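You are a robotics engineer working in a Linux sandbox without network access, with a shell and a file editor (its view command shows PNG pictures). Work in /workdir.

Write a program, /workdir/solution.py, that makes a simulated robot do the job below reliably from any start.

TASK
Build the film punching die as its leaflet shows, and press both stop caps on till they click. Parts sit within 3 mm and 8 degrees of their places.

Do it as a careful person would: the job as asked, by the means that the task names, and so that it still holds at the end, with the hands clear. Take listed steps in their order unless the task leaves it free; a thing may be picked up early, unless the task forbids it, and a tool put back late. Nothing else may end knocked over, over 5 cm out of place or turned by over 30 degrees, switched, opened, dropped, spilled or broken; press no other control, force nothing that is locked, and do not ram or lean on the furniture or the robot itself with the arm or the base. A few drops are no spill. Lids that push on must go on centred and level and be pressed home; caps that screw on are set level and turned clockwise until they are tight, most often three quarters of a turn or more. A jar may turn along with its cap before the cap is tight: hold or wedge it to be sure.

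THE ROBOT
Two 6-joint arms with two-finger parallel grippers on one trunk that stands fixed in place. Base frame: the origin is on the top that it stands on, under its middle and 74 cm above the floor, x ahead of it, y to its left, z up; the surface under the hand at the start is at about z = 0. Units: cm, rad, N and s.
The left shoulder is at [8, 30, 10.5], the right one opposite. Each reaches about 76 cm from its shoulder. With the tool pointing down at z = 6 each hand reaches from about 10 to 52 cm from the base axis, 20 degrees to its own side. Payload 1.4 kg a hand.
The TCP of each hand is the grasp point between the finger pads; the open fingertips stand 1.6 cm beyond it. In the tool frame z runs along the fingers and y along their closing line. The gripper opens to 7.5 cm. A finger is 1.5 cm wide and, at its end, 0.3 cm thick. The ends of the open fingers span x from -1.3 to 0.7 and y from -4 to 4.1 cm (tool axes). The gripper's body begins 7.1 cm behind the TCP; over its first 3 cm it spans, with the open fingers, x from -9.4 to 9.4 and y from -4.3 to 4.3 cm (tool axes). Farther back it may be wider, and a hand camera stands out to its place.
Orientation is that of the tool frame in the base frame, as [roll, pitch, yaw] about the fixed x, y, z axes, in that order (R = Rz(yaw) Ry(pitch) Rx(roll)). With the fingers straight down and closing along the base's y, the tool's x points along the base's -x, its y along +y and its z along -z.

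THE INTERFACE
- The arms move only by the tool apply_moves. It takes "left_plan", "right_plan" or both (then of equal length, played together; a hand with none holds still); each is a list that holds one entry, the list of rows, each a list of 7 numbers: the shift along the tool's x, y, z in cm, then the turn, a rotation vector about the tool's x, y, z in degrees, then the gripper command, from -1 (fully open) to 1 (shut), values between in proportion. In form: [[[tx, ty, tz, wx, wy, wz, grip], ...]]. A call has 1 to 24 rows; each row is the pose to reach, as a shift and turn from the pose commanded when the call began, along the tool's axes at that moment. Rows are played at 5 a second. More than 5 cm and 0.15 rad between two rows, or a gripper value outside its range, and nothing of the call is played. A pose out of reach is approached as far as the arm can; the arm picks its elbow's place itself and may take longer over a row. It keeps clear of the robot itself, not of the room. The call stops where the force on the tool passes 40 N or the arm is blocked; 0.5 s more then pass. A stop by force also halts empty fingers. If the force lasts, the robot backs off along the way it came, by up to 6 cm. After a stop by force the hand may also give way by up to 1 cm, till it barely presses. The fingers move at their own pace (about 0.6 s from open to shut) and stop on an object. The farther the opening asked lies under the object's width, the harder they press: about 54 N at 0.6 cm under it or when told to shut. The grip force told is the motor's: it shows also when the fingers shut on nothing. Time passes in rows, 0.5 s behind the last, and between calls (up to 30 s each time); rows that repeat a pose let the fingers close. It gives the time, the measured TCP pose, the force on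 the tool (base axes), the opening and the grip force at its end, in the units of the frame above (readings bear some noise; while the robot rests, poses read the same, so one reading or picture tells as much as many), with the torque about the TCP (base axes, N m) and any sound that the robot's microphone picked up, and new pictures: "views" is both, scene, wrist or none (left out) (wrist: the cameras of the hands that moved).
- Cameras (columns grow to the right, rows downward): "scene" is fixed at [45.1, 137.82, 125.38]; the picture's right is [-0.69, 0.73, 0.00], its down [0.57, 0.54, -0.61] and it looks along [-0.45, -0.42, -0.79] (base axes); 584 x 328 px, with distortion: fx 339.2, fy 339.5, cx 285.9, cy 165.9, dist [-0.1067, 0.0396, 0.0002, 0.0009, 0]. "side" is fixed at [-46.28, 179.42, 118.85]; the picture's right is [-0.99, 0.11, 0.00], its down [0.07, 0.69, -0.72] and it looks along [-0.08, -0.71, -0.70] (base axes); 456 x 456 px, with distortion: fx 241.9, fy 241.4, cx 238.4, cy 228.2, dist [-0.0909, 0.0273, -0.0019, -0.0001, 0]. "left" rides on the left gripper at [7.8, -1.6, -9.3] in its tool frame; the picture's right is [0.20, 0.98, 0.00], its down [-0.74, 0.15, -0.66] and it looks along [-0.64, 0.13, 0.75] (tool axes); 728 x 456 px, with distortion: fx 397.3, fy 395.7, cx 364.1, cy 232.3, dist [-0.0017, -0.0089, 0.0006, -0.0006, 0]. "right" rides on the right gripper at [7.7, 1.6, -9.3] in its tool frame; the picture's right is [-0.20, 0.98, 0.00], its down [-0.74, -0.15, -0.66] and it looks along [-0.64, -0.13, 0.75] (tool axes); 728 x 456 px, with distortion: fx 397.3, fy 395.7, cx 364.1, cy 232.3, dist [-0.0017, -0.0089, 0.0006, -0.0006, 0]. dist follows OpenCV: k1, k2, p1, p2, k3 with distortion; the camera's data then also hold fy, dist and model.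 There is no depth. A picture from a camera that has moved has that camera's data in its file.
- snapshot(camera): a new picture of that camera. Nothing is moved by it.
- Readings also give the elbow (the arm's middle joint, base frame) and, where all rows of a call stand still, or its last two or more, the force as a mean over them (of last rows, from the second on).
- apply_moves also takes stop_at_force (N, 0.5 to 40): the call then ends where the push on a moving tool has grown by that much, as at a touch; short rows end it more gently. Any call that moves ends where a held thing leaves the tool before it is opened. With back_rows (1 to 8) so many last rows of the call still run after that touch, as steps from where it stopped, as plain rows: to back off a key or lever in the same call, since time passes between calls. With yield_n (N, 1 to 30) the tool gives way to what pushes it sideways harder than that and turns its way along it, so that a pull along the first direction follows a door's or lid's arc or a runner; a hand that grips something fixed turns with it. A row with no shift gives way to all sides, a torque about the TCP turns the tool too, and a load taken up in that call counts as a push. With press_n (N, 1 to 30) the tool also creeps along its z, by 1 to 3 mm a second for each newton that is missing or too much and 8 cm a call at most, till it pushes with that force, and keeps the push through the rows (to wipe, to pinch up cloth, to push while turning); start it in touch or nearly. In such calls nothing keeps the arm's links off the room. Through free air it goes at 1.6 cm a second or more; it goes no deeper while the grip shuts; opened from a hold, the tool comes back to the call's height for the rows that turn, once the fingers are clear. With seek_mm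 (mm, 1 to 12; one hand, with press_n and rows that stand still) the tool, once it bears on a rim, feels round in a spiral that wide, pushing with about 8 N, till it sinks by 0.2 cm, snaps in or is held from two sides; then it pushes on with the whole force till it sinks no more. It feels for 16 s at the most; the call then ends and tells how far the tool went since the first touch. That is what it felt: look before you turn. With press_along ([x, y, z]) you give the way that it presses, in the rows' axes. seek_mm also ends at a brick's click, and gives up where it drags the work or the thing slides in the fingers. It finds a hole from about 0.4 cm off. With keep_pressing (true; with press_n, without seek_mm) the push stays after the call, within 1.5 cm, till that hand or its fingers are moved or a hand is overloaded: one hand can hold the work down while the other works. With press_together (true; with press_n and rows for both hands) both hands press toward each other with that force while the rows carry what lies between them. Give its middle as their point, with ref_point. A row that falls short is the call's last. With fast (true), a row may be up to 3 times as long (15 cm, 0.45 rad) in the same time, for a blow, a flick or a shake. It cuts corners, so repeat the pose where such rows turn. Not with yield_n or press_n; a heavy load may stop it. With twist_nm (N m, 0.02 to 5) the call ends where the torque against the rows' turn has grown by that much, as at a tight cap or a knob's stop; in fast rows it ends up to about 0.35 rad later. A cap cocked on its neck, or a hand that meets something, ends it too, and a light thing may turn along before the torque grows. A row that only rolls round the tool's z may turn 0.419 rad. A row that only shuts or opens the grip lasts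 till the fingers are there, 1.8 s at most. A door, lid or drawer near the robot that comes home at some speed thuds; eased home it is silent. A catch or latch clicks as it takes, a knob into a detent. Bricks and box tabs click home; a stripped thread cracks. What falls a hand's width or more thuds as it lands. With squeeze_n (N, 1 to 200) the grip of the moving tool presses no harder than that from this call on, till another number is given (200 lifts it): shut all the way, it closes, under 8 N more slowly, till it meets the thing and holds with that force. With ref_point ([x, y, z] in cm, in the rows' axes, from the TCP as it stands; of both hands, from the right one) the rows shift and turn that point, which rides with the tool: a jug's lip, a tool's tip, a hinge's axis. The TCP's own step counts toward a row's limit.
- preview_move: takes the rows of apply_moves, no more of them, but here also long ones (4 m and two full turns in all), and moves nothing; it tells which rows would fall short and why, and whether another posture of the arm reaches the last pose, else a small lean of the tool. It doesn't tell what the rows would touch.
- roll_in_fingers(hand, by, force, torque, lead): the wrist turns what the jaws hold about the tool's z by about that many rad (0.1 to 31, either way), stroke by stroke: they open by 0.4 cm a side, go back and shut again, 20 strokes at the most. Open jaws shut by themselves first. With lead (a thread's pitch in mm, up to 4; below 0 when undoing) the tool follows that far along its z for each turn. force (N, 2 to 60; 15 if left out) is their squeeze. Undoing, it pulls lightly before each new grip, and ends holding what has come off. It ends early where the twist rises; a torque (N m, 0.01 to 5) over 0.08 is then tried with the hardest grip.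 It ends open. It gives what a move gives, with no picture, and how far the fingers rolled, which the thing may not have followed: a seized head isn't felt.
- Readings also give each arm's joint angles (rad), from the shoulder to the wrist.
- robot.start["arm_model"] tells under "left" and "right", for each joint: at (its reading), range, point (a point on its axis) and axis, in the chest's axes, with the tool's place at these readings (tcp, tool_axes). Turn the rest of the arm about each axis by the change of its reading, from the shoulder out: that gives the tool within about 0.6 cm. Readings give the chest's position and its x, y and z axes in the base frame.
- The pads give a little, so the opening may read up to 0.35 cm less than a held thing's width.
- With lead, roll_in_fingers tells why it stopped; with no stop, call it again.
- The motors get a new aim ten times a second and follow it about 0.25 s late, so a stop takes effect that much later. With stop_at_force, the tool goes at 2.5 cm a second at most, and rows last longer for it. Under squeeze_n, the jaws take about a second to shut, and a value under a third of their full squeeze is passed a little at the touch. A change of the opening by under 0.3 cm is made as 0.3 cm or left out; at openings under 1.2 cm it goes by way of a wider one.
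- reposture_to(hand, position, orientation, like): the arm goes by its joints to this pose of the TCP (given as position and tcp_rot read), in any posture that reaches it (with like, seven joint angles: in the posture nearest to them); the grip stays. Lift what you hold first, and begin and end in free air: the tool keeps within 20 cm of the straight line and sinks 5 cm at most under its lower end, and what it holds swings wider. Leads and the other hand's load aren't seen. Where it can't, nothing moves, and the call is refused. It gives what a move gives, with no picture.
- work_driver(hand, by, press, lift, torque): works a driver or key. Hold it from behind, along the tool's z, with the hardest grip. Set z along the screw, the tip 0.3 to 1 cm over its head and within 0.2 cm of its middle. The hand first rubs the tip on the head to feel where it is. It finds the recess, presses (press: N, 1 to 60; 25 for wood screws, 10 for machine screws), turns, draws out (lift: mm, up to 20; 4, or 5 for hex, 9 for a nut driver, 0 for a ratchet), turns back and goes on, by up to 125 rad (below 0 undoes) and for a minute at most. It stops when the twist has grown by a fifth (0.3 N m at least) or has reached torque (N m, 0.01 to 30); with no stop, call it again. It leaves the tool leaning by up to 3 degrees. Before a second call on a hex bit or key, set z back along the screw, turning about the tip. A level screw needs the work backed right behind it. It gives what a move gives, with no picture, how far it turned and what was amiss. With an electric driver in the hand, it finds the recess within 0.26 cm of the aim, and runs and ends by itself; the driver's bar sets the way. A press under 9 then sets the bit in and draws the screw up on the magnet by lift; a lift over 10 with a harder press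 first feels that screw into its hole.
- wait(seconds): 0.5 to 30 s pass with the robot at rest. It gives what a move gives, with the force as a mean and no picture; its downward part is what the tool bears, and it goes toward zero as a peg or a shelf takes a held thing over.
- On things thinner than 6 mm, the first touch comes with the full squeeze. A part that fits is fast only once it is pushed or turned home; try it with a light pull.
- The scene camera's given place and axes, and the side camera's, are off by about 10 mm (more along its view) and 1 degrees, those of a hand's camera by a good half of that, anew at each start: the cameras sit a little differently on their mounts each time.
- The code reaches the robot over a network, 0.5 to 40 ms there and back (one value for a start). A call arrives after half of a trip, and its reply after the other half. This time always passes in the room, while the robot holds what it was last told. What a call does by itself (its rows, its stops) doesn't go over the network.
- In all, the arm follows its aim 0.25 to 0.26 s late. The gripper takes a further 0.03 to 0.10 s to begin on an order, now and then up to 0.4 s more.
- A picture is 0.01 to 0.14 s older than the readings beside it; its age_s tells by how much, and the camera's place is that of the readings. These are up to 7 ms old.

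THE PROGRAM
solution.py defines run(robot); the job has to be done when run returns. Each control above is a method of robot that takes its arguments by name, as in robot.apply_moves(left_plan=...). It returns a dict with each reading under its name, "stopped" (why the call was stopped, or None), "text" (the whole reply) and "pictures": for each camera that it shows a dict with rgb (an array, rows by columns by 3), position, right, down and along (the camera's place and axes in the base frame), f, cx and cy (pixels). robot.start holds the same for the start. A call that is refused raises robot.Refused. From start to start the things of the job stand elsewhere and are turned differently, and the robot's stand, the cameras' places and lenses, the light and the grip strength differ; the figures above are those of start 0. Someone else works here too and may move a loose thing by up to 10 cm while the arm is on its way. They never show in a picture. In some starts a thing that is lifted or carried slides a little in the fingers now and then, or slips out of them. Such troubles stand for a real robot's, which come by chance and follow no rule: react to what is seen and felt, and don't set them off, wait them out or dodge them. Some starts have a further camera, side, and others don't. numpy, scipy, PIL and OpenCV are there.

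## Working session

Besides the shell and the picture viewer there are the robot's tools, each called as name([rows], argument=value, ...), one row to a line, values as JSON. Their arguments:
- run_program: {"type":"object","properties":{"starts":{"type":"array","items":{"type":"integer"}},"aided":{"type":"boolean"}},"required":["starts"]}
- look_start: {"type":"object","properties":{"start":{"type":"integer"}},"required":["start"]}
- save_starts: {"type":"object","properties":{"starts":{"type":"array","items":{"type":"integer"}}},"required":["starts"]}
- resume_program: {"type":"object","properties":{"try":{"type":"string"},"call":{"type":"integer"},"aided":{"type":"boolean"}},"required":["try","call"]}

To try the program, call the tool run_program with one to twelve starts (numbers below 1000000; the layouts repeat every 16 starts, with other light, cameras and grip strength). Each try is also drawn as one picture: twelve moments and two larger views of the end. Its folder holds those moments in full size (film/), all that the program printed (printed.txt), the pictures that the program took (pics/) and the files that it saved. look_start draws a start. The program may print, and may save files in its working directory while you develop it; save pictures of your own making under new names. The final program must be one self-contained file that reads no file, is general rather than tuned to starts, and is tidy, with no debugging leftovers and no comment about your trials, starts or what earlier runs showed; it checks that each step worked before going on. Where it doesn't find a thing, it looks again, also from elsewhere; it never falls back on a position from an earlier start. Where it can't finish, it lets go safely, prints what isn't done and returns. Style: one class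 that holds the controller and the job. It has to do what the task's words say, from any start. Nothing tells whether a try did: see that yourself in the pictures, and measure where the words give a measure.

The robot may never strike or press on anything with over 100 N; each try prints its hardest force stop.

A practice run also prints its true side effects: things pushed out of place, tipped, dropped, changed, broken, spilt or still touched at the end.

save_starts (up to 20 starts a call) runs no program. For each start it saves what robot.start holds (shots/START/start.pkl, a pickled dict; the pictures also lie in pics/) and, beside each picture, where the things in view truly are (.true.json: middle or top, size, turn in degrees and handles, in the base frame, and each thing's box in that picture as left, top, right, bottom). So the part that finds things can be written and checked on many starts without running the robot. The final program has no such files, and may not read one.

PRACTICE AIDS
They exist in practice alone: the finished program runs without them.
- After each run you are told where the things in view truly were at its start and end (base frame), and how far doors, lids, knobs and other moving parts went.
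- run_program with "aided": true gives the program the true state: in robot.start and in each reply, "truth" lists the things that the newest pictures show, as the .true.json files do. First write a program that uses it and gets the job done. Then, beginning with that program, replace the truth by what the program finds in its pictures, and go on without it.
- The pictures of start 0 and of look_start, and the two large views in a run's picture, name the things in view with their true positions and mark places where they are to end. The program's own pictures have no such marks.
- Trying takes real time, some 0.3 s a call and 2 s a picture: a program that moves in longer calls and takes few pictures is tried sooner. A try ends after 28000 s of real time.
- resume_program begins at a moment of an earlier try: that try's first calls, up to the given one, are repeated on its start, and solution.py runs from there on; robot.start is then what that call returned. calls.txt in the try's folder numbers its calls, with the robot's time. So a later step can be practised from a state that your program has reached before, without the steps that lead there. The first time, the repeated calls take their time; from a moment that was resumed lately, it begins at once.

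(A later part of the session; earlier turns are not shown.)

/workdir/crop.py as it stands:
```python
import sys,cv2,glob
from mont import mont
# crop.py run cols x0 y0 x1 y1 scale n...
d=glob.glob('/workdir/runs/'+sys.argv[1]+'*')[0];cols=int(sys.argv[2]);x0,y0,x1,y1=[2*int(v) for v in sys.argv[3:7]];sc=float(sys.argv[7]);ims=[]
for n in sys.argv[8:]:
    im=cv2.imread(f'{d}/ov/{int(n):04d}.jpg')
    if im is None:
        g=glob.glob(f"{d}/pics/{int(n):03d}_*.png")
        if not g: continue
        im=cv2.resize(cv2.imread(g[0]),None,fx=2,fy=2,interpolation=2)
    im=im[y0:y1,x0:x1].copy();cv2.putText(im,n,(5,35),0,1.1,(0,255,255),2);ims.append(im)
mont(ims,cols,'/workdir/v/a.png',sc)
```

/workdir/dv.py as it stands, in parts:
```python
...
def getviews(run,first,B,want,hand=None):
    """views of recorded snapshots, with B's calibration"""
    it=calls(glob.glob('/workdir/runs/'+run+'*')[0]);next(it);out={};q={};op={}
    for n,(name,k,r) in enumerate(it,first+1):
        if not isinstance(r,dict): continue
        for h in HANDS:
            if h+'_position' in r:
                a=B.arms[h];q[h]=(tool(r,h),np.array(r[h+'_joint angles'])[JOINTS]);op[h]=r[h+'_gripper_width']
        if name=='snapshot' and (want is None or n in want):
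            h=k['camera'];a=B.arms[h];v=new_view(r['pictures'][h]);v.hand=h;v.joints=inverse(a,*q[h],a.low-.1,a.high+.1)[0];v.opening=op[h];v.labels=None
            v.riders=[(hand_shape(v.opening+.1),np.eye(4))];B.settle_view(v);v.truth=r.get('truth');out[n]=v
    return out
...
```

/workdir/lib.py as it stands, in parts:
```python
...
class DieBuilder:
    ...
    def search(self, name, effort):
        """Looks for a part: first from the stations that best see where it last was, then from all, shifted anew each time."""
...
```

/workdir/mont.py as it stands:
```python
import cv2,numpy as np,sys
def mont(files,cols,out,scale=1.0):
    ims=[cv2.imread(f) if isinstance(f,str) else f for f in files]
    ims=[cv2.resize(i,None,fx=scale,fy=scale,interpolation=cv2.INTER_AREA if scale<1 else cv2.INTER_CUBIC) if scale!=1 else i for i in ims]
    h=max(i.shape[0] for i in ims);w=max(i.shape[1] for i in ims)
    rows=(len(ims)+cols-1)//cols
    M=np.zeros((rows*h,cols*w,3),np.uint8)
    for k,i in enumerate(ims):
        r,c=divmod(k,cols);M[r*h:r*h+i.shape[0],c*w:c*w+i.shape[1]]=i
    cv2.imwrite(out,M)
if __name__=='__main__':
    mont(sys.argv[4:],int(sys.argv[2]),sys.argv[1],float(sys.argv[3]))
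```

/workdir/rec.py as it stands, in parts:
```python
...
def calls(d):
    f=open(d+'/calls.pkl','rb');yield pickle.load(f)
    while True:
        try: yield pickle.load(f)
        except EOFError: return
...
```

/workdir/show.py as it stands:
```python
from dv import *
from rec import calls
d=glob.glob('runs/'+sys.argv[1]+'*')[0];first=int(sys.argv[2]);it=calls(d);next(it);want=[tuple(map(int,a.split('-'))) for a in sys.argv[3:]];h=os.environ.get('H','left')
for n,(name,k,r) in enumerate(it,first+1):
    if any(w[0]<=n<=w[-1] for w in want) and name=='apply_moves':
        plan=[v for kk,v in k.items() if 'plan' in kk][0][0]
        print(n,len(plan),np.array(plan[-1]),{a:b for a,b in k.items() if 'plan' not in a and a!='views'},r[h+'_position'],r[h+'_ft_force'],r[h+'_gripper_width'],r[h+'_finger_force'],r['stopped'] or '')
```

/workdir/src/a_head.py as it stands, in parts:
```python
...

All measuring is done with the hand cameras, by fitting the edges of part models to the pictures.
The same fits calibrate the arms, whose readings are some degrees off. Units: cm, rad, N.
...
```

run_program(starts=[0,2,5,11], aided=true)

```text
start 0: the program ran to its end; ended at 965 s after 824 calls; force stops 0; side effects: none; picture: runs/021_start0/film.png
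truly, at the start (base frame, cm): black die plate middle [34.2, 64.0, 0.5], turned 168.0 degrees; brass guide plate middle [10.4, 52.2, 0.4], turned 57.0 degrees; red top plate middle [40.8, 29.3, 0.6], turned 58.0 degrees; window punch middle [40.3, 52.3, 1.7], turned 51.0 degrees; yellow die spring middle [13.7, 26.8, 1.9], turned -72.0 degrees; yellow die spring middle [18.9, 9.0, 1.9], turned 141.0 degrees; black stop cap middle [48.5, 12.4, 0.9], turned 107.0 degrees; black stop cap middle [39.5, 10.8, 0.9], turned -126.0 degrees; scrap tray middle [31.5, -39.0, 1.1], turned -90.0 degrees; black front bezel middle [28.0, -19.0, 3.8], turned -90.0 degrees; new screen middle [28.0, -19.0, 2.6], turned -90.0 degrees; display leaflet middle [58.9, -19.0, 13.3], turned -90.0 degrees; punching die leaflet middle [61.6, 36.2, 13.3], turned -88.0 degrees; cracked screen middle [25.5, 0.5, 1.6], turned -87.0 degrees
truly, at the end (base frame, cm): black die plate middle [27.5, 40.6, 2.7], turned -90.0 degrees; brass guide plate middle [27.5, 40.5, 3.6], turned -90.0 degrees; red top plate middle [27.5, 40.5, 6.6], turned 90.0 degrees; window punch middle [26.8, 38.6, 4.2], turned -90.0 degrees; yellow die spring middle [27.4, 32.7, 4.1], turned -158.0 degrees; black stop cap middle [27.5, 32.7, 8.2], turned 61.0 degrees; black stop cap middle [27.5, 48.3, 8.2], turned -5.0 degrees; black front bezel middle [28.0, -19.0, 3.8], turned -90.0 degrees; panel back case middle [28.0, -19.0, 2.9], turned -90.0 degrees; scrap tray middle [31.5, -39.0, 1.1], turned -90.0 degrees; display leaflet middle [58.9, -19.0, 13.3], turned -90.0 degrees; punching die leaflet middle [61.6, 36.2, 13.3], turned -88.0 degrees
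Trying again: the arm was stopped on its way.
The die is built and both caps have clicked.

start 2: the program ran to its end; ended at 391 s after 235 calls; force stops 0; side effects: none; picture: runs/021_start2/film.png
truly, at the start (base frame, cm): black die plate middle [36.4, 55.6, 0.5], turned 81.0 degrees; brass guide plate middle [15.8, 46.7, 0.4], turned 17.0 degrees; red top plate middle [38.5, 33.1, 0.6], turned -88.0 degrees; window punch middle [38.3, 19.4, 1.7], turned -102.0 degrees; square punch middle [14.9, 28.3, 1.7], turned -124.0 degrees; yellow die spring middle [43.6, 2.2, 1.9], turned -87.0 degrees; yellow die spring middle [48.3, 23.4, 1.9], turned -82.0 degrees; black stop cap middle [16.6, 10.4, 0.9], turned 55.0 degrees; black stop cap middle [42.9, 20.6, 0.9], turned -64.0 degrees; black front bezel middle [28.0, -29.0, 3.8], turned -90.0 degrees; silver thumb nut middle [28.0, -23.4, 4.9], turned -90.0 degrees; display leaflet middle [58.9, -29.0, 13.3], turned -90.0 degrees; punching die leaflet middle [62.2, 37.5, 13.3], turned -90.0 degrees; scrap tray middle [31.5, -49.0, 1.1], turned -90.0 degrees; cracked screen middle [25.5, -9.5, 1.6], turned -87.0 degrees
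truly, at the end (base frame, cm): black die plate middle [36.4, 55.6, 0.5], turned 81.0 degrees; brass guide plate middle [15.8, 46.7, 0.4], turned 17.0 degrees; red top plate middle [38.5, 33.1, 0.6], turned -88.0 degrees; window punch middle [38.3, 19.4, 1.7], turned -102.0 degrees; square punch middle [14.9, 28.3, 1.7], turned -124.0 degrees; steel dowel middle [27.5, 35.5, 2.8], turned 179.0 degrees; yellow die spring middle [43.6, 2.2, 1.9], turned -87.0 degrees; steel dowel middle [24.8, 25.2, 4.2], turned -76.0 degrees; yellow die spring middle [48.3, 23.4, 1.9], turned -82.0 degrees; black stop cap middle [16.6, 10.4, 0.9], turned 55.0 degrees; black stop cap middle [42.9, 20.6, 0.9], turned -64.0 degrees; silver thumb nut middle [28.0, -34.6, 4.9], turned -90.0 degrees; silver thumb nut middle [28.0, -23.4, 4.9], turned -90.0 degrees; black front bezel middle [28.0, -29.0, 3.8], turned -90.0 degrees; scrap tray middle [31.5, -49.0, 1.1], turned -90.0 degrees; cracked screen middle [25.5, -9.5, 1.6], turned -87.0 degrees
Trying again: the dowel is not on its seat.
The dowel is nowhere to be seen.
Not done: dowel, die plate, guide plate, pilot punch, square punch, window punch, spring, spring, top plate, cap, cap

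start 5: the program ran to its end; ended at 671 s after 476 calls; force stops 0; side effects: none; picture: runs/021_start5/film.png
truly, at the start (base frame, cm): black die plate middle [26.0, 60.5, 0.5], turned 130.0 degrees; brass guide plate middle [13.0, 45.6, 0.4], turned -73.0 degrees; red top plate middle [38.7, 54.0, 0.6], turned -91.0 degrees; window punch middle [39.0, 26.0, 1.7], turned 60.0 degrees; yellow die spring middle [49.0, 12.4, 1.9], turned 126.0 degrees; black stop cap middle [39.5, 40.1, 0.9], turned 122.0 degrees; scrap tray middle [31.5, -39.0, 1.1], turned -90.0 degrees; black front bezel middle [28.0, -19.0, 3.8], turned -90.0 degrees; display leaflet middle [58.9, -19.0, 13.3], turned -90.0 degrees; punching die leaflet middle [59.2, 42.2, 13.3], turned -82.0 degrees; cracked screen middle [25.5, 0.5, 1.6], turned -87.0 degrees
truly, at the end (base frame, cm): black die plate middle [27.5, 40.5, 2.7], turned -90.0 degrees; brass guide plate middle [27.5, 40.4, 3.6], turned -90.0 degrees; red top plate middle [38.7, 54.0, 0.6], turned -91.0 degrees; window punch middle [39.0, 26.0, 1.7], turned 60.0 degrees; square punch middle [20.6, 36.9, 1.7], turned -57.0 degrees; pilot punch middle [28.4, 43.7, 4.2], turned -162.0 degrees; steel dowel middle [27.5, 45.5, 2.8], turned -136.0 degrees; steel dowel middle [27.5, 35.5, 2.8], turned 15.0 degrees; black stop cap middle [39.5, 40.1, 0.9], turned 122.0 degrees; black stop cap middle [14.8, 28.2, 0.9], turned -94.0 degrees; black front bezel middle [28.0, -19.0, 3.8], turned -90.0 degrees; scrap tray middle [31.5, -39.0, 1.1], turned -90.0 degrees; display leaflet middle [58.9, -19.0, 13.3], turned -90.0 degrees; punching die leaflet middle [59.2, 42.2, 13.3], turned -82.0 degrees
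Trying again: the pilot punch is not on its seat.
Trying again: the pilot punch is not where it was seen.
The pilot punch is nowhere to be seen.
Not done: pilot punch, square punch, window punch, spring, spring, top plate, cap, cap

start 11: the program ran to its end; ended at 918 s after 658 calls; force stops 0; side effects: none; picture: runs/021_start11/film.png
truly, at the start (base frame, cm): black die plate middle [41.7, 30.2, 0.5], turned -116.0 degrees; brass guide plate middle [13.8, 7.7, 0.4], turned -4.0 degrees; red top plate middle [29.2, 39.7, 0.6], turned 93.0 degrees; window punch middle [33.1, 25.2, 1.7], turned -44.0 degrees; yellow die spring middle [15.8, 18.4, 1.9], turned 55.0 degrees; yellow die spring middle [18.8, -2.4, 1.9], turned -11.0 degrees; black stop cap middle [45.2, 15.0, 0.9], turned 93.0 degrees; cracked screen middle [25.5, -29.5, 1.6], turned -87.0 degrees; silver thumb nut middle [28.0, -43.4, 4.9], turned -90.0 degrees; black front bezel middle [28.0, -49.0, 3.8], turned -90.0 degrees; clear cover window middle [28.0, -49.0, 3.2], turned -90.0 degrees; new screen middle [28.0, -49.0, 2.6], turned -90.0 degrees; panel back case middle [28.0, -49.0, 2.9], turned -90.0 degrees; display leaflet middle [58.9, -49.0, 13.3], turned -90.0 degrees; punching die leaflet middle [61.1, 10.7, 13.3], turned -88.0 degrees; silver thumb nut middle [28.0, -54.6, 4.9], turned -90.0 degrees
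truly, at the end (base frame, cm): black die plate middle [27.5, 10.5, 2.7], turned -90.0 degrees; brass guide plate middle [27.5, 10.5, 3.6], turned -90.0 degrees; red top plate middle [27.5, 10.5, 6.6], turned 90.0 degrees; window punch middle [26.8, 8.5, 4.2], turned -90.0 degrees; black stop cap middle [27.5, 2.7, 8.2], turned 35.0 degrees; black stop cap middle [27.5, 18.3, 8.2], turned 33.0 degrees; cracked screen middle [25.5, -29.5, 1.6], turned -87.0 degrees; silver thumb nut middle [28.0, -43.4, 4.9], turned -90.0 degrees; black front bezel middle [28.0, -49.0, 3.8], turned -90.0 degrees; clear cover window middle [28.0, -49.0, 3.2], turned -90.0 degrees; new screen middle [28.0, -49.0, 2.6], turned -90.0 degrees; panel back case middle [28.0, -49.0, 2.9], turned -90.0 degrees; silver thumb nut middle [28.0, -54.6, 4.9], turned -90.0 degrees; yellow plug middle [21.7, 53.5, 0.6], turned 180.0 degrees; blue plug middle [29.9, 54.3, 0.6], turned -180.0 degrees; red plug middle [34.0, 56.3, 0.6], turned 180.0 degrees
Trying again: the top plate slipped out of the fingers.
Trying again: the fingers do not get down beside the top plate.
Trying again: the fingers do not get down beside the cap.
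The die is built and both caps have clicked.
```

```bash
cd /workdir; python3 sm.py 021; ./lg 021_start2 | tail -75
```

```text
021_start0  0:L(.02)t3h.02 1:L(.01)t1h.06 2:L(.05)t1h.04 3:Ls(-.00)L(.04)t1h.04 4:L(-.07)t1h.03 5:L(.09)t6h.01 6:L(.05)t1h-.01 7:Lp0.3 {554 left hand out of reach, approached as far as the arm can: row 8 (row 8}  <554 arm was stopped on its way>  {555 left hand out of reach, approached as far as the arm can: row 7 (row 7} Lp0.3(.17)t1h-.15 8:L(.20)t1h.04 9:L(.10)t1h.03 10:L(-.01)t1h.0 11:L(-.04)t1h.1 [824] END t=965 real 723
021_start2  0:L(.03)t1h-.0 1:L(.08)t1hNONE <146 dowel is not on its seat>  SEARCH@148  SEARCH@159  SEARCH@195  [235] END t=391 real 250
021_start5  0:L(.04)t1h.07 1:L(.03)t1h.02 2:L(.15)t1h.04 3:L(.05)t1h.02 4:Lp-0.3(.28)t10hNONE <380 pilot punch is not on its seat>  SEARCH@382 Lp-0.5 <398 pilot punch is not where it was seen>  SEARCH@400  SEARCH@436  [476] END t=671 real 517
021_start11  0:L(.05)t2h.04 1:L(.02)t1h.06 2:L(.07)t1h.01 3:L(.06)t1h.03 4:L(.22)t1h-.03 5:Lp0.3(.30)t1h-.29 6:L(.03)t1h-.03 7:L(.12)t1h-.08 8:L(.19)t1h.17 9:L(.09) {474 stopped in row 6 (left hand): the held thing left the tool}  <474 top plate slipped out of the fingers>  SEARCH@476 Lp-0.1(-1.11) <498 fingers do not get down beside the top plate> L(-.92)t1h.03 10:L(-.07)t1h-.06 11: {590 left hand out of reach, approached as far as the arm can: row 8 (row 8} R {601 right hand out of reach, approached as far as the arm can: row 1 (row }  {602 right hand out of reach, approached as far as the arm can: row 1 (row }  {603 right hand out of reach, approached as far as the arm can: row 2 (row }  {604 right hand out of reach, approached as far as the arm can: row 1 (row }  {605 right hand out of reach, approached as far as the arm can: row 1 (row } (2.01) <605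 fingers do not get down beside the cap> R(.18)t1h.02 [658] END t=918 real 636
[40] THINGS [('base', 'fixed', [26.4, 31.1]), ('rack', 'fixed', [25.8, 10.6]), ('top plate', 'loose', [37.4, 34.0]), ('guide plate', 'loose', [14.3, 47.0]), ('die plate',
[40] STEP 0 dowel t=80 real 62
[42] PLAN dowel [23.14 12.98] left cost 2.7 pitch -0.00 grasp 7 133 
[52]   press 9 dz 0.03 F [ 0.1 -0.1  1.6]
[61] PICKED width 0.68 hold (0.04 0.03 -0.03|0.0 0.0 0.0)
[64]   offset [-0.19  0.21  2.57] hold (0.05 0.02 -0.02|-0.0 0.1 0.0) TRUE [27.7, 35.7, 5.4] yaw 179.0 tilt 0
[68]   offset [-0.08 -0.04  1.85] hold (0.05 0.02 -0.02|0.0 0.1 0.0) TRUE [27.5, 35.6, 4.6] yaw 179.0 tilt 0
[72]   offset [ 0.08 -0.01  1.58] hold (0.05 0.03 -0.02|0.0 0.1 0.0) TRUE [27.5, 35.4, 4.4] yaw 179.0 tilt 0
[75]   offset [-0.03  0.    1.66] hold (0.05 0.02 -0.02|0.0 0.0 0.0) TRUE [27.5, 35.5, 4.5] yaw 179.0 tilt 0
[77]   press 10 dz -0.40 F [ 0.6 -0.3 -0.2]
[78]   offset [-0.02  0.01  0.94] hold (0.04 0.03 -0.03|0.1 0.0 0.0) TRUE [27.5, 35.5, 3.7] yaw 179.0 tilt 0
[80]   press 20 dz -0.33 F [-0.7 -1.5  0.6]
[81]   offset [0.46 0.12 0.63] hold (-0.34 0.01 -0.64|-0.0 -1.8 0.0) TRUE [27.5, 35.5, 2.8] yaw 179.0 tilt 0
[81] ENTERED
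[84]   press 20 dz 0.53 F [-2.9 -1.1  3.1]
[85]   offset [0.41 0.13 0.56] hold (-0.35 0.02 -0.65|-0.1 -1.7 -0.0) TRUE [27.5, 35.5, 2.8] yaw 179.0 tilt 0
[87]   press 30 dz 0.20 F [-0.2 -0.6  5.1]
[88]   offset [0.33 0.09 0.22] hold (-0.35 0.02 -0.65|-0.1 -1.7 -0.0) TRUE [27.5, 35.5, 2.8] yaw 179.0 tilt 1
[92] HEIGHT dowel -0.0 TRUE [27.5, 35.5, 2.8] yaw 179.0 tilt 0
[95] STEP 1 dowel t=159 real 117
[101] PLAN dowel [23.27  8.13] left cost 3.3 pitch -0.00 grasp 21 28 
[111]   press 9 dz 0.08 F [-1.   1.7  0.4]
[120] PICKED width 0.65 hold (0.09 0.03 -0.00|-0.0 -0.2 0.0)
[123]   offset [ 0.02 -0.1   2.61] hold (0.09 0.03 0.00|0.1 -0.2 0.0) TRUE [27.5, 25.4, 5.3] yaw -75.0 tilt 0
[125]   offset [0.17 0.36 1.27] hold (-0.47 0.07 0.69|0.0 2.8 0.0) TRUE [27.4, 25.6, 4.7] yaw -75.0 tilt 0
[129]   offset [0.01 0.02 1.66] hold (-0.47 0.08 0.69|0.0 2.8 -0.0) TRUE [27.3, 25.1, 5.1] yaw -75.0 tilt 3
[131]   press 10 dz -0.53 F [ 0.2  0.5 -0.3]
[132]   offset [-0.4   0.14  0.79] hold (-0.48 0.06 0.68|-0.0 2.8 0.0) TRUE [26.9, 25.1, 4.2] yaw -75.0 tilt 3
[132] ENTERED
[135]   press 20 dz 0.74 F [-1.6  0.7  4.1]
[136]   offset [-1.33  0.35  0.77] hold (-0.49 0.09 0.67|0.0 2.8 -0.0) TRUE [26.0, 25.1, 4.2] yaw -76.0 tilt 1
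[138]   press 30 dz -1.03 F [-1.   0.6  4.2]
[139]   offset [-2.68  0.61 -1.06] hold (-0.49 0.09 0.67|0.0 2.8 -0.0) TRUE [24.9, 25.2, 4.2] yaw -76.0 tilt 3
[143] HEIGHT dowel None TRUE [24.8, 25.2, 4.2] yaw -76.0 tilt 0
[146] SETBACK the dowel is not on its seat
[148] SEARCH dowel 0
[159] THINGS [('base', 'fixed', [26.3, 31.0]), ('rack', 'fixed', [25.8, 10.6]), ('top plate', 'loose', [37.4, 34.0]), ('guide plate', 'loose', [14.3, 47.0]), ('die plate'
[159] SEARCH dowel 1
[195] THINGS [('base', 'fixed', [26.3, 31.0]), ('rack', 'fixed', [25.8, 10.6]), ('top plate', 'loose', [37.4, 34.0]), ('guide plate', 'loose', [14.3, 47.0]), ('die plate'
[195] SEARCH dowel 2
[233] THINGS [('base', 'fixed', [26.3, 31.0]), ('rack', 'fixed', [25.8, 10.6]), ('top plate', 'loose', [37.4, 34.0]), ('guide plate', 'loose', [14.3, 47.0]), ('die plate'
[235] END t=391 real 250
```

```bash
cd /workdir && ./lg 021_start5 | sed -n '/STEP 4/,$p' | cut -c1-150 | awk 'NR<14 || /press|ENTER|HEIGHT|SETB|PLAN|THINGS/ || prev ~ /press/ {print} {prev=$0}'; echo; ./lg 021_start11 | sed -n '/STEP 9/,/STEP 10/p'; ./lg 021_start11 | sed -n '/STEP 11/,/PICKED/p';  ./lg 021_start0 | sed -n '/STEP 7/,/PICKED/p'; grep -h "out of reach" runs/021_start0/log.txt
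```

```text
[213] STEP 4 pilot punch t=316 real 241
[217] PLAN pilot punch [22.55 42.77] left cost 5.6 pitch -0.35 grasp 3 101 
[226]   press 9 dz 0.28 F [ 0.2 -0.2 -0.9]
[235] PICKED width 1.19 hold (-0.06 -0.02 -0.15|0.0 -0.2 -0.0)
[239]   offset [-0.07 -0.07  2.76] hold (-0.05 -0.01 -0.14|0.0 -0.2 -0.0) TRUE [28.3, 43.9, 6.7] yaw -163.0 tilt 2
[243]   offset [-0.    0.03  1.92] hold (-0.06 0.00 -0.14|-0.1 -0.2 0.0) TRUE [28.2, 43.9, 5.9] yaw -163.0 tilt 2
[245]   press 10 dz 0.33 F [-1.2 -0.4 -0.2]
[246]   offset [-0.    0.2   1.72] hold (-0.05 -0.01 -0.14|-0.0 -0.2 0.0) TRUE [28.0, 43.9, 5.7] yaw -163.0 tilt 2
[251]   offset [0.46 0.2  1.8 ] hold (-0.78 0.15 0.42|-0.1 4.2 0.0) TRUE [28.2, 43.8, 6.1] yaw -163.0 tilt 2
[255]   offset [-0.03 -0.11  1.84] hold (-0.76 0.16 0.44|-0.1 4.2 0.0) TRUE [28.8, 43.5, 6.1] yaw -163.0 tilt 5
[259]   offset [-0.11  0.03  1.87] hold (-0.76 0.15 0.44|-0.1 4.2 0.0) TRUE [28.7, 43.3, 6.2] yaw -163.0 tilt 5
[261]   press 10 dz -0.13 F [-2.6 -0.2 -0.4]
[262]   offset [-0.09  0.16  1.39] hold (-0.76 0.16 0.44|-0.1 4.2 0.0) TRUE [28.6, 43.3, 5.7] yaw -163.0 tilt 4
[273]   press 10 dz -0.09 F [-1.9  0.3 -0.1]
[274]   offset [-0.08 -0.03  1.37] hold (-0.76 0.15 0.44|-0.1 4.2 0.0) TRUE [28.7, 43.4, 5.7] yaw -163.0 tilt 4
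[284]   press 10 dz -0.07 F [-0.6  0.5  0.6]
[285]   offset [0.02 0.06 1.38] hold (-0.76 0.15 0.44|-0.1 4.2 0.0) TRUE [28.6, 43.4, 5.7] yaw -163.0 tilt 4
[296]   press 10 dz -0.13 F [-1.2  0.9  0.1]
[297]   offset [-0.15  0.08  1.38] hold (-0.76 0.14 0.44|-0.1 4.2 0.0) TRUE [28.7, 43.3, 5.7] yaw -163.0 tilt 4
[312]   press 10 dz -0.12 F [-0.4 -0.1 -0.3]
[313]   offset [-0.14 -0.03  1.38] hold (-0.76 0.13 0.44|-0.1 4.2 0.0) TRUE [28.8, 43.3, 5.7] yaw -163.0 tilt 4
[324]   press 10 dz -0.05 F [-0.3  0.2  1. ]
[325]   offset [0.11 0.12 1.38] hold (-0.76 0.13 0.44|-0.1 4.2 0.0) TRUE [28.5, 43.5, 5.7] yaw -162.0 tilt 4
[340]   press 10 dz -0.03 F [-2.9 -0.8 -1.2]
[341]   offset [0.05 0.08 1.41] hold (-0.76 0.13 0.44|-0.1 4.2 0.0) TRUE [28.6, 43.4, 5.7] yaw -162.0 tilt 4
[356]   press 10 dz -0.16 F [-1.8 -0.2 -0.1]
[357]   offset [-0.41  0.01  1.51] hold (-0.76 0.13 0.44|-0.1 4.2 0.0) TRUE [28.8, 43.2, 5.7] yaw -162.0 tilt 4
[370]   press 10 dz -0.90 F [-1.2 -1.  -0.3]
[371]   offset [ 0.02 -0.19  0.37] hold (-0.76 0.08 0.44|-0.0 4.2 0.0) TRUE [28.4, 43.7, 4.2] yaw -162.0 tilt 4
[371] ENTERED
[374]   press 12 dz 0.47 F [ 0.  -0.9  0.3]
[375]   offset [ 0.1  -0.26  0.32] hold (-0.91 0.08 0.46|-0.0 7.4 0.0) TRUE [28.4, 43.7, 4.2] yaw -162.0 tilt 0
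[378] HEIGHT pilot punch None TRUE [28.4, 43.7, 4.2] yaw -162.0 tilt 0
[380] SETBACK the pilot punch is not on its seat
[392] THINGS [('base', 'fixed', [27.4, 40.7]), ('rack', 'fixed', [26.8, 19.9]), ('guide plate', 'seated', [27.3, 40.7]), ('die plate', 'seated', [27.3
[395] PLAN pilot punch [28.24 30.41] left cost 7.6 pitch -0.55 grasp 47 103 
[398] SETBACK the pilot punch is not where it was seen
[436] THINGS [('base', 'fixed', [28.0, 40.5]), ('rack', 'fixed', [26.8, 19.9]), ('guide plate', 'seated', [28.0, 40.5]), ('die plate', 'seated', [28.0
[474] THINGS [('base', 'fixed', [28.0, 40.5]), ('rack', 'fixed', [26.8, 19.9]), ('guide plate', 'seated', [28.0, 40.5]), ('die plate', 'seated', [28.0

[449] STEP 9 top plate t=625 real 457
[454] PLAN top plate [28.34 39.88] left cost 2.4 pitch -0.00 grasp 0 0 
[463]   press 9 dz 0.09 F [ 0.5 -0.3  0.3]
[473] PICKED width 4.76 hold (0.06 0.06 0.14|0.0 -0.2 -0.1)
[474]    >> stopped in row 6 (left hand): the held thing left the tool
[474] SETBACK the top plate slipped out of the fingers
[476] SEARCH top plate 0
[486] THINGS [('base', 'fixed', [26.3, 10.5]), ('die plate', 'seated', [26.3, 10.5]), ('guide plate', 'seated', [26.3, 10.5]), ('top plate', 'lost', [27.7, 20.4]), ('rack
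[489] PLAN top plate [30.87 26.98] left cost 3.5 pitch -0.17 grasp 24 3 
[498]   press 9 dz -1.11 F [0.7 0.6 0.5]
[498] SETBACK the fingers do not get down beside the top plate
[503] PLAN top plate [30.81 26.94] left cost 3.1 pitch -0.00 grasp 21 0 
[513]   press 9 dz -0.92 F [-0.4  1.   1.6]
[523] PICKED width 4.76 hold (-0.07 0.05 -0.79|-0.0 -0.1 0.0)
[526]   offset [-0.05 -0.05  3.84] hold (-0.07 0.05 -0.79|-0.0 -0.1 0.0) TRUE [27.5, 10.5, 10.4] yaw 90.0 tilt 0
[530]   offset [-0.   -0.01  3.05] hold (-0.07 0.05 -0.79|-0.0 -0.1 0.0) TRUE [27.5, 10.5, 9.6] yaw 90.0 tilt 1
[534]   offset [-0.08 -0.12  2.83] hold (-0.07 0.05 -0.79|-0.0 -0.1 0.0) TRUE [27.6, 10.5, 9.4] yaw 90.0 tilt 0
[538]   offset [-0.02  0.    2.66] hold (-0.07 0.05 -0.80|-0.0 -0.1 -0.0) TRUE [27.5, 10.6, 9.2] yaw 90.0 tilt 0
[540]   press 10 dz -2.41 F [ 0.3 -0.4  1.4]
[541]   offset [-0.04 -0.01 -0.03] hold (-0.03 0.05 -0.79|-0.0 0.1 0.1) TRUE [27.5, 10.5, 6.6] yaw 90.0 tilt 1
[541] ENTERED
[542]   press 10 dz -0.02 F [ 3.1 -3.1  2.8]
[543]   offset [ 0.01 -0.01 -0.02] hold (-0.02 0.06 -0.79|-0.0 0.1 0.2) TRUE [27.5, 10.5, 6.6] yaw 90.0 tilt 1
[546] HEIGHT top plate 0.03 TRUE [27.5, 10.5, 6.6] yaw 90.0 tilt 0
[548] STEP 10 cap t=758 real 534
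[589] STEP 11 cap t=819 real 571
[590]    >> left hand out of reach, approached as far as the arm can: row 8 (row 8: joint 4 at its end (1 is at the shoulder); short by 0.5 cm and 0.0 rad)
[594] PLAN cap [  7.86 -11.24] right cost 3.2 pitch -0.00 grasp 42 77 
[601]    >> right hand out of reach, approached as far as the arm can: row 1 (row 1: the arm would meet the robot's body; short by 0.3 cm and 0.0 rad)
[602]    >> right hand out of reach, approached as far as the arm can: row 1 (row 1: the arm would meet the robot's body; short by 0.4 cm and 0.0 rad)
[603]    >> right hand out of reach, approached as far as the arm can: row 2 (row 2: the arm would meet the robot's body; short by 0.5 cm and 0.0 rad)
[604]    >> right hand out of reach, approached as far as the arm can: row 1 (row 1: the arm would meet the robot's body; short by 0.3 cm and 0.0 rad)
[605]    >> right hand out of reach, approached as far as the arm can: row 1 (row 1: the arm would meet the robot's body; short by 0.3 cm and 0.0 rad)
[605]   press 9 dz 2.01 F [-0.2 -0.6  1.4]
[605] SETBACK the fingers do not get down beside the cap
[609] PLAN cap [  7.13 -10.34] right cost 3.4 pitch -0.00 grasp 14 70 
[618]   press 9 dz 0.18 F [0.3 0.7 0.9]
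[627] PICKED width 1.87 hold (0.09 -0.05 -0.11|-0.1 0.3 -0.0)
[496] STEP 7 spring t=632 real 500
[551] PLAN spring [12.98 26.83] left cost 5.1 pitch 0.35 grasp 18 137 
[554]    >> left hand out of reach, approached as far as the arm can: row 8 (row 8: the arm would meet the robot's body; short by 0.9 cm and 0.052 rad)
[554] SETBACK the arm was stopped on its way
[555]    >> left hand out of reach, approached as far as the arm can: row 7 (row 7: the arm would meet the robot's body; short by 0.3 cm and 0.0 rad)
[592] PLAN spring [12.98 26.83] left cost 5.0 pitch 0.35 grasp 11 81 
[600]   press 9 dz 0.17 F [0.3 0.3 0.7]
[609] PICKED width 2.04 hold (0.04 0.02 0.02|0.0 -0.1 0.0)
[554]    >> left hand out of reach, approached as far as the arm can: row 8 (row 8: the arm would meet the robot's body; short by 0.9 cm and 0.052 rad)
[555]    >> left hand out of reach, approached as far as the arm can: row 7 (row 7: the arm would meet the robot's body; short by 0.3 cm and 0.0 rad)
```

```bash
cd /workdir && python3 show.py 021_start11 0 470-476; python3 - <<'EOF'
import re,glob,numpy as np
for d in sorted(glob.glob('/workdir/runs/02[01]*')):
    prev=None
    for l in open(d+'/log.txt'):
        if 'STEP' in l: st=l.split()[2:5]
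        m=re.search(r'hold \((\S+) (\S+) (\S+)\|(\S+) (\S+) (\S+)\)',l)
        if m:
            h=np.array(m.groups(),float)
            if 'PICKED' not in l and (np.abs(h-prev)[:3].max()>.08 or abs(h-prev)[4]>1): print(d[-11:],st,l.split()[0],prev,h)
            prev=h
EOF
python3 crop.py 021_start11 3 0 0 728 456 0.36 473 478 493 507 522 526
```

```text
470 11 [-0.12  0.22 -5.24  0.35  0.25  0.43  1.  ] {} [29.01, 39.61, 6.11] [0.1, 0.6, -3.4] 4.76 58.8 
471 3 [ 0.09  0.28 -0.54 -1.56  0.19 -0.11  1.  ] {} [29.21, 39.58, 6.76] [0.8, 0.1, -3.0] 4.76 58.8 
473 7 [  0.54   2.59 -10.49  -1.91   1.89   0.33   1.  ] {} [31.26, 40.42, 17.73] [-4.7, -2.0, -7.7] 4.76 59.1 
474 12 [-30.67  -7.26   2.53   6.43  -4.44   2.97   1.  ] {} [28.13, 19.64, 17.83] [0.9, 0.2, 1.4] 0.0 45.2 stopped in row 6 (left hand): the held thing left the tool; the commanded pose is now the measured one
475 9 [-0.89  1.21 -3.28 -2.35 -1.65  0.03  1.  ] {} [29.14, 19.09, 21.23] [-2.3, 0.5, -3.0] 0.0 45.4 
476 4 [ 0.86 -1.71  3.09  1.72  1.84  0.19  1.  ] {} [27.77, 19.74, 18.22] [-1.7, -0.3, 0.2] 0.0 45.8 
/020_start1 ['10', 'cap', 't=790'] [626] [-0.6   0.01  0.82  0.1   0.   -0.  ] [-0.97  0.04  1.02  0.   16.8  -0.  ]
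/020_start1 ['10', 'cap', 't=790'] [629] [-0.97  0.04  1.02  0.   16.8  -0.  ] [-1.04  0.09  1.02  0.   10.4  -0.  ]
/021_start0 ['0', 'dowel', 't=79'] [102] [-0.05  0.03  0.01  0.    0.   -0.  ] [-0.46  0.11  0.55 -0.   -9.3  -0.  ]
/021_start0 ['1', 'dowel', 't=163'] [141] [-0.04  0.02 -0.   -0.    0.   -0.  ] [-0.27  0.11  0.25  0.   -2.8  -0.  ]
/021_start0 ['6', 'window', 'punch'] [479] [-0.01  0.02  0.04 -0.    0.4  -0.1 ] [ 0.12  0.02  0.14  0.1   0.2  -0.1 ]
/021_start0 ['6', 'window', 'punch'] [483] [ 0.12  0.02  0.14  0.1   0.2  -0.1 ] [-0.17  0.03  0.57  0.   -2.8  -0.  ]
/021_start0 ['7', 'spring', 't=632'] [613] [ 0.04  0.02  0.02  0.   -0.1   0.  ] [ 0.26  0.03  0.18  0.2  -0.    0.1 ]
/021_start0 ['7', 'spring', 't=632'] [630] [ 0.26  0.03  0.18  0.2  -0.1   0.1 ] [ 0.28  0.03  0.23 -0.1  -2.2  -0.  ]
/021_start0 ['8', 'spring', 't=720'] [681] [ 0.14  0.02 -0.08 -0.1   1.   -0.  ] [-0.2   0.09  0.45 -0.1   2.5   0.  ]
021_start11 ['0', 'dowel', 't=61'] [78] [0.1  0.04 0.09 0.1  0.3  0.  ] [ 0.07  0.07  0.1  -0.   -2.6   0.  ]
021_start11 ['5', 'square', 'punch'] [310] [-0.14  0.07 -0.04  0.   -0.1  -0.  ] [-0.49  0.14  0.5   0.   -0.6  -0.  ]
021_start11 ['8', 'spring', 't=562'] [444] [ 0.21  0.02  0.18 -0.   -0.2   0.  ] [ 0.11  0.04  0.1   0.   -0.2   0.  ]
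/021_start2 ['0', 'dowel', 't=80'] [81] [ 0.04  0.03 -0.03  0.1   0.    0.  ] [-0.34  0.01 -0.64 -0.   -1.8   0.  ]
/021_start2 ['1', 'dowel', 't=159'] [125] [ 0.09  0.03  0.    0.1  -0.2   0.  ] [-0.47  0.07  0.69  0.    2.8   0.  ]
/021_start5 ['1', 'dowel', 't=145'] [126] [ 0.08  0.09  0.03 -0.1  -0.3   0.  ] [ 0.04  0.06  0.07  0.   -7.3   0.  ]
/021_start5 ['4', 'pilot', 'punch'] [251] [-0.05 -0.01 -0.14 -0.   -0.2   0.  ] [-0.78  0.15  0.42 -0.1   4.2   0.  ]
/021_start5 ['4', 'pilot', 'punch'] [375] [-0.76  0.08  0.44 -0.    4.2   0.  ] [-0.91  0.08  0.46 -0.    7.4   0.  ][ WARN:0@0.009] global loadsave.cpp:275 findDecoder imread_('/workdir/runs/021_start11/ov/0473.jpg'): can't open/read file: check file path/integrity
[ WARN:0@0.009] global loadsave.cpp:275 findDecoder imread_('/workdir/runs/021_start11/ov/0478.jpg'): can't open/read file: check file path/integrity
[ WARN:0@0.010] global loadsave.cpp:275 findDecoder imread_('/workdir/runs/021_start11/ov/0493.jpg'): can't open/read file: check file path/integrity
[ WARN:0@0.010] global loadsave.cpp:275 findDecoder imread_('/workdir/runs/021_start11/ov/0507.jpg'): can't open/read file: check file path/integrity
```

View /workdir/v/a.png

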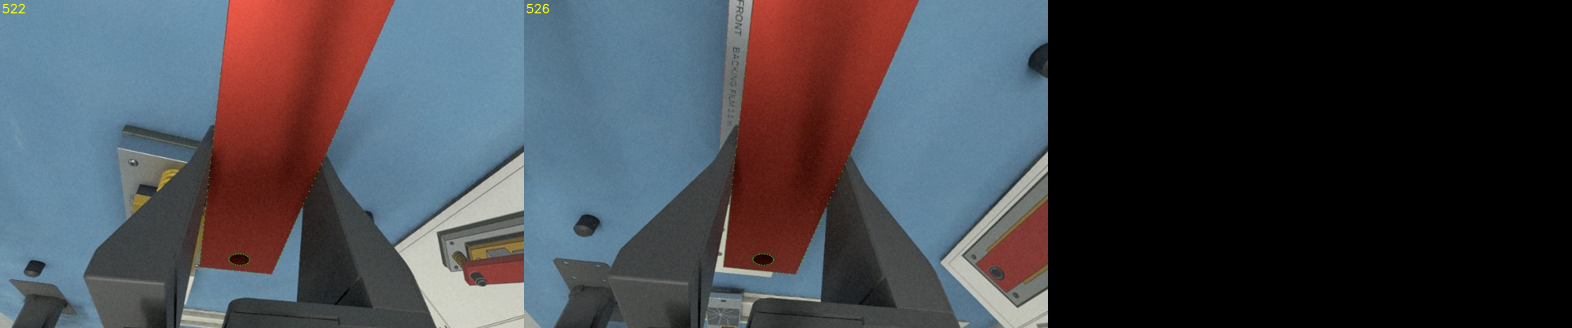

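```bash
cd /workdir && ./lg 021_start0 'press 9' | sed -n '/STEP 5/,/STEP 9/p' | grep -v -E "PLAN|>>|SETB" | sed 's/ yaw.*tilt/ tilt/' | cut -c1-125; ls runs/021_start11/ov | awk '$1>"0470" && $1<"0525"' | tr '\n' ' '; python3 crop.py 021_start11 2 0 0 728 456 0.45 472 492 496 506 2>/dev/null
```

```text
[340] STEP 5 square punch t=451 real 353
[361] PICKED width 1.39 hold (-0.18 0.06 0.28|0.0 -1.5 -0.0)
[364]   offset [ 0.19 -0.04  3.07] hold (-0.19 0.06 0.28|0.0 -1.5 -0.0) TRUE [27.4, 42.0, 7.5] tilt 1
[368]   offset [0.06 0.06 2.11] hold (-0.19 0.06 0.27|0.0 -1.5 -0.0) TRUE [27.3, 42.0, 6.5] tilt 1
[372]   offset [-0.03 -0.04  1.66] hold (-0.20 0.06 0.27|0.0 -1.5 -0.0) TRUE [27.2, 42.0, 6.1] tilt 0
[374]   press 10 dz -0.18 F [-5.2 -0.7 -2.1]
[375]   offset [-0.02  0.03  1.24] hold (-0.20 0.06 0.27|0.0 -1.5 -0.0) TRUE [27.2, 42.0, 5.7] tilt 1
[380]   offset [ 0.11 -0.11  2.1 ] hold (-0.19 0.06 0.28|0.0 -1.5 -0.0) TRUE [27.3, 41.9, 6.5] tilt 0
[384]   offset [-0.06  0.01  1.64] hold (-0.20 0.06 0.27|0.0 -1.5 -0.0) TRUE [27.2, 42.0, 6.1] tilt 0
[388]   offset [0.02 0.04 1.93] hold (-0.20 0.06 0.27|0.0 -1.5 -0.0) TRUE [27.3, 42.0, 6.3] tilt 1
[390]   press 10 dz -0.14 F [-1.4 -0.8 -0.6]
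[391]   offset [-0.01  0.03  1.23] hold (-0.20 0.06 0.27|0.0 -1.5 -0.0) TRUE [27.2, 42.0, 5.6] tilt 1
[396]   offset [-0.01 -0.08  2.12] hold (-0.20 0.06 0.27|0.0 -1.5 -0.0) TRUE [27.2, 41.9, 6.5] tilt 0
[400]   offset [ 0.03 -0.05  1.66] hold (-0.20 0.06 0.27|0.0 -1.5 -0.0) TRUE [27.3, 42.0, 6.1] tilt 0
[402]   press 10 dz -0.09 F [-1.1 -0.2  0.7]
[403]   offset [ 0.01 -0.08  1.24] hold (-0.20 0.06 0.27|0.0 -1.5 -0.0) TRUE [27.3, 41.9, 5.6] tilt 1
[408]   offset [ 0.07 -0.1   2.13] hold (-0.20 0.06 0.27|0.0 -1.5 -0.0) TRUE [27.3, 41.9, 6.5] tilt 0
[411]   offset [-0.04  0.01  1.74] hold (-0.20 0.06 0.27|0.0 -1.5 -0.0) TRUE [27.2, 42.0, 6.2] tilt 0
[415]   offset [ 0.02 -0.06  1.65] hold (-0.20 0.06 0.27|0.0 -1.5 -0.0) TRUE [27.3, 41.9, 6.1] tilt 0
[417]   press 10 dz -0.15 F [-1.  -1.1 -0.3]
[418]   offset [ 0.03 -0.06  1.23] hold (-0.20 0.06 0.27|0.0 -1.5 -0.0) TRUE [27.3, 41.9, 5.7] tilt 1
[423]   offset [0.04 0.04 2.15] hold (-0.20 0.06 0.27|0.0 -1.5 -0.0) TRUE [27.3, 42.0, 6.6] tilt 1
[427]   offset [-0.08  0.07  1.7 ] hold (-0.20 0.06 0.27|0.0 -1.5 -0.0) TRUE [27.2, 42.1, 6.1] tilt 0
[431]   offset [0.06 0.02 1.79] hold (-0.20 0.06 0.27|0.0 -1.5 -0.0) TRUE [27.3, 42.0, 6.2] tilt 1
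[433]   press 10 dz -0.19 F [-0.6 -0.9 -0.2]
[434]   offset [0.14 0.07 1.24] hold (-0.20 0.06 0.27|0.0 -1.5 -0.0) TRUE [27.4, 42.1, 5.7] tilt 1
[439]   offset [-0.11 -0.07  2.06] hold (-0.20 0.06 0.27|0.0 -1.5 -0.0) TRUE [27.1, 41.9, 6.5] tilt 1
[443]   offset [-0.11 -0.1   1.7 ] hold (-0.20 0.06 0.27|0.0 -1.5 -0.0) TRUE [27.1, 41.9, 6.1] tilt 0
[445]   press 10 dz -1.61 F [ 0.4 -1.   0.5]
[446]   offset [ 0.07 -0.18 -0.25] hold (-0.20 0.06 0.27|0.0 -1.6 -0.0) TRUE [27.3, 41.8, 4.2] tilt 1
[446] ENTERED
[447]   press 12 dz -0.24 F [-1.2  0.1 -0.7]
[448]   offset [ 0.07 -0.18 -0.25] hold (-0.20 0.06 0.27|0.0 -1.5 -0.0) TRUE [27.3, 41.8, 4.2] tilt 1
[451] HEIGHT square punch 0.01 TRUE [27.3, 41.8, 4.2] tilt 0
[453] STEP 6 window punch t=570 real 455
[475] PICKED width 2.54 hold (-0.01 0.02 0.04|-0.0 0.4 -0.1)
[479]   offset [-0.12  0.16  2.67] hold (0.12 0.02 0.14|0.1 0.2 -0.1) TRUE [26.9, 38.5, 6.6] tilt 5
[483]   offset [0.46 0.02 1.61] hold (-0.17 0.03 0.57|0.0 -2.8 -0.0) TRUE [26.8, 38.4, 6.0] tilt 4
[486]   offset [ 0.01 -0.03  1.83] hold (-0.17 0.03 0.57|0.0 -2.9 -0.1) TRUE [26.8, 38.7, 6.2] tilt 2
[488]   press 10 dz -1.65 F [-1.1 -1.5  0.7]
[489]   offset [ 0.11  0.03 -0.23] hold (-0.17 0.03 0.57|0.0 -2.9 -0.1) TRUE [26.8, 38.6, 4.2] tilt 1
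[489] ENTERED
[490]   press 12 dz -0.24 F [-0.9 -0.6  0.9]
[491]   offset [ 0.1   0.04 -0.23] hold (-0.17 0.03 0.57|0.0 -2.9 -0.1) TRUE [26.8, 38.6, 4.2] tilt 1
[494] HEIGHT window punch -0.01 TRUE [26.8, 38.6, 4.2] tilt 0
[496] STEP 7 spring t=632 real 500
[609] PICKED width 2.04 hold (0.04 0.02 0.02|0.0 -0.1 0.0)
[613]   offset [-0.4   0.02  7.14] hold (0.26 0.03 0.18|0.2 -0.0 0.1) TRUE [27.8, 48.1, 11.2] tilt 1
[617]   offset [-0.14  0.03  6.99] hold (0.26 0.03 0.18|0.3 -0.1 0.1) TRUE [27.6, 48.2, 11.0] tilt 1
[621]   offset [ 0.15 -0.08  6.51] hold (0.27 0.03 0.18|0.2 -0.1 0.1) TRUE [27.4, 48.5, 10.6] tilt 1
[624]   offset [-0.04  0.08  6.62] hold (0.26 0.03 0.18|0.2 -0.1 0.1) TRUE [27.5, 48.3, 10.7] tilt 1
[625]   press 10 dz -3.32 F [-0.2 -1.5 -0.7]
[626]   offset [-0.05 -0.05  2.89] hold (0.26 0.03 0.18|0.2 -0.1 0.1) TRUE [27.5, 48.3, 6.9] tilt 1
[626] ENTERED
[629]   press 10 dz 0.08 F [0.1 0.1 0.1]
[630]   offset [-0.05 -0.02 -0.02] hold (0.28 0.03 0.23|-0.1 -2.2 -0.0) TRUE [27.6, 48.3, 4.1] tilt 0
[633] HEIGHT spring -0.15 TRUE [27.6, 48.3, 4.1] tilt 0
[635] STEP 8 spring t=720 real 559
[664] PICKED width 1.94 hold (0.13 0.02 -0.09|-0.1 1.0 0.0)
[667]   offset [-0.12  0.15  7.5 ] hold (0.14 0.01 -0.08|-0.1 1.0 0.0) TRUE [27.3, 32.7, 11.6] tilt 0
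[671]   offset [-0.02  0.03  6.8 ] hold (0.13 0.01 -0.09|-0.2 1.0 0.0) TRUE [27.5, 32.7, 10.9] tilt 0
[675]   offset [-0.02  0.01  6.56] hold (0.13 0.02 -0.09|-0.1 1.0 0.0) TRUE [27.5, 32.7, 10.6] tilt 0
[676]   press 10 dz -3.39 F [1.6 1.8 0.5]
[677]   offset [ 0.02 -0.04  2.79] hold (0.14 0.02 -0.08|-0.1 1.0 -0.0) TRUE [27.6, 32.7, 6.9] tilt 0
[677] ENTERED
[680]   press 10 dz 0.03 F [-1.  -0.6 -0.8]
[681]   offset [ 0.12  0.22 -0.5 ] hold (-0.20 0.09 0.45|-0.1 2.5 0.0) TRUE [27.4, 32.7, 4.1] tilt 0
[684] HEIGHT spring 0.04 TRUE [27.4, 32.7, 4.1] tilt 0
[686] STEP 9 top plate t=783 real 599
0472.jpg 0492.jpg 0495.jpg 0506.jpg 0509.jpg 0518.jpg 0522.jpg 
```

View /workdir/v/a.png

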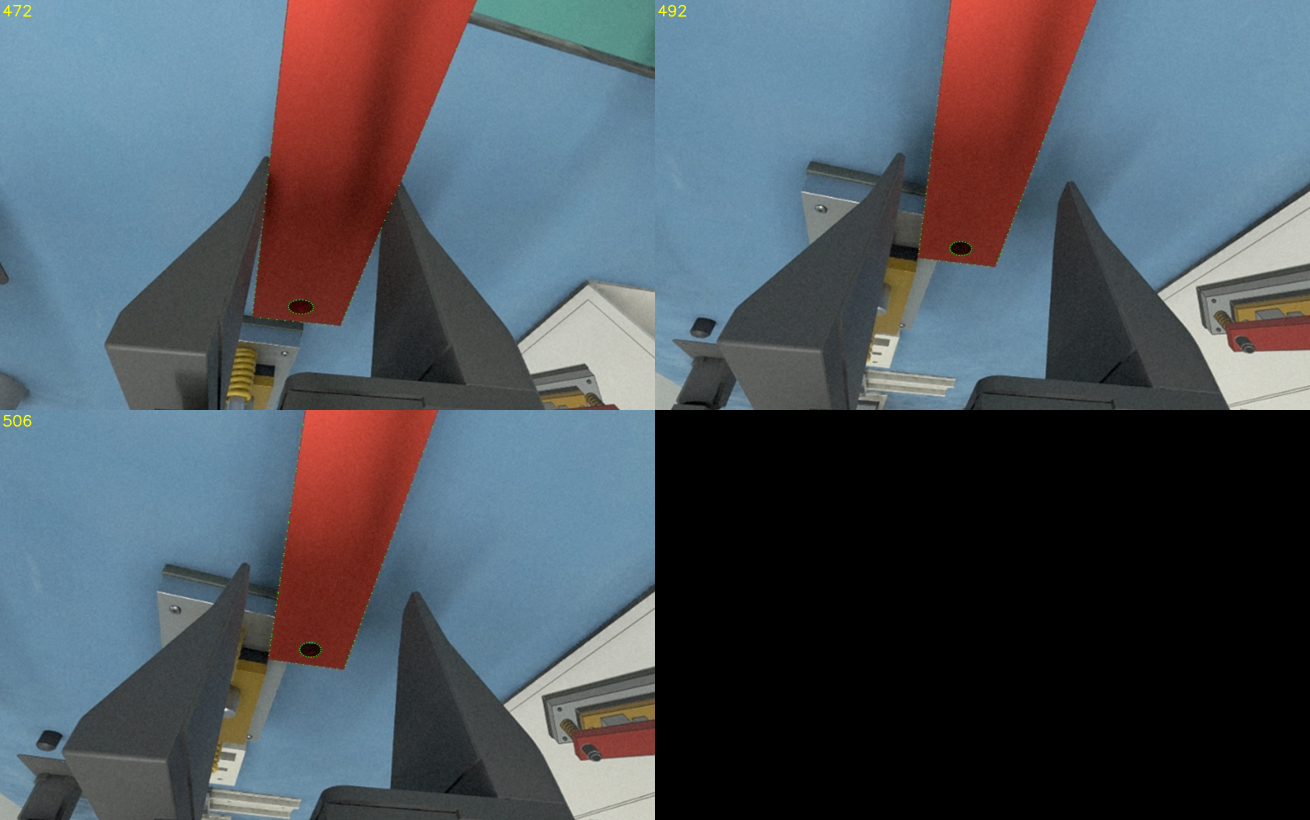

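```bash
cd /workdir && cat > raw.py <<'EOF'
import sys,cv2,glob,numpy as np
from rec import calls
from mont import mont
# raw.py cols x0 y0 x1 y1 scale run:n,n ...
cols=int(sys.argv[1]);x0,y0,x1,y1=map(int,sys.argv[2:6]);sc=float(sys.argv[6]);ims=[]
for a in sys.argv[7:]:
    run,ns=a.split(':');ns=[int(n) for n in ns.split(',')];got={}
    for n,c in enumerate(calls(glob.glob('/workdir/runs/'+run)[0])):
        if n in ns and c[0]=='snapshot': got[n]=list(c[2]['pictures'].values())[0]['rgb']
        if n>=max(ns): break
    for n,im in got.items():
        im=cv2.resize(im[y0:y1,x0:x1,::-1].copy(),None,fx=sc,fy=sc,interpolation=cv2.INTER_CUBIC if sc>1 else cv2.INTER_AREA);cv2.putText(im,str(n),(5,20),0,.6,(0,255,255),2);ims.append(im)
mont(ims,cols,'/workdir/v/a.png',1)
EOF
python3 raw.py 6 315 70 445 270 2 021_start2:78,81,123,125 021_start5:243,246,251,378 021_start0:360,474,479,483
```

```text
(no output)
```

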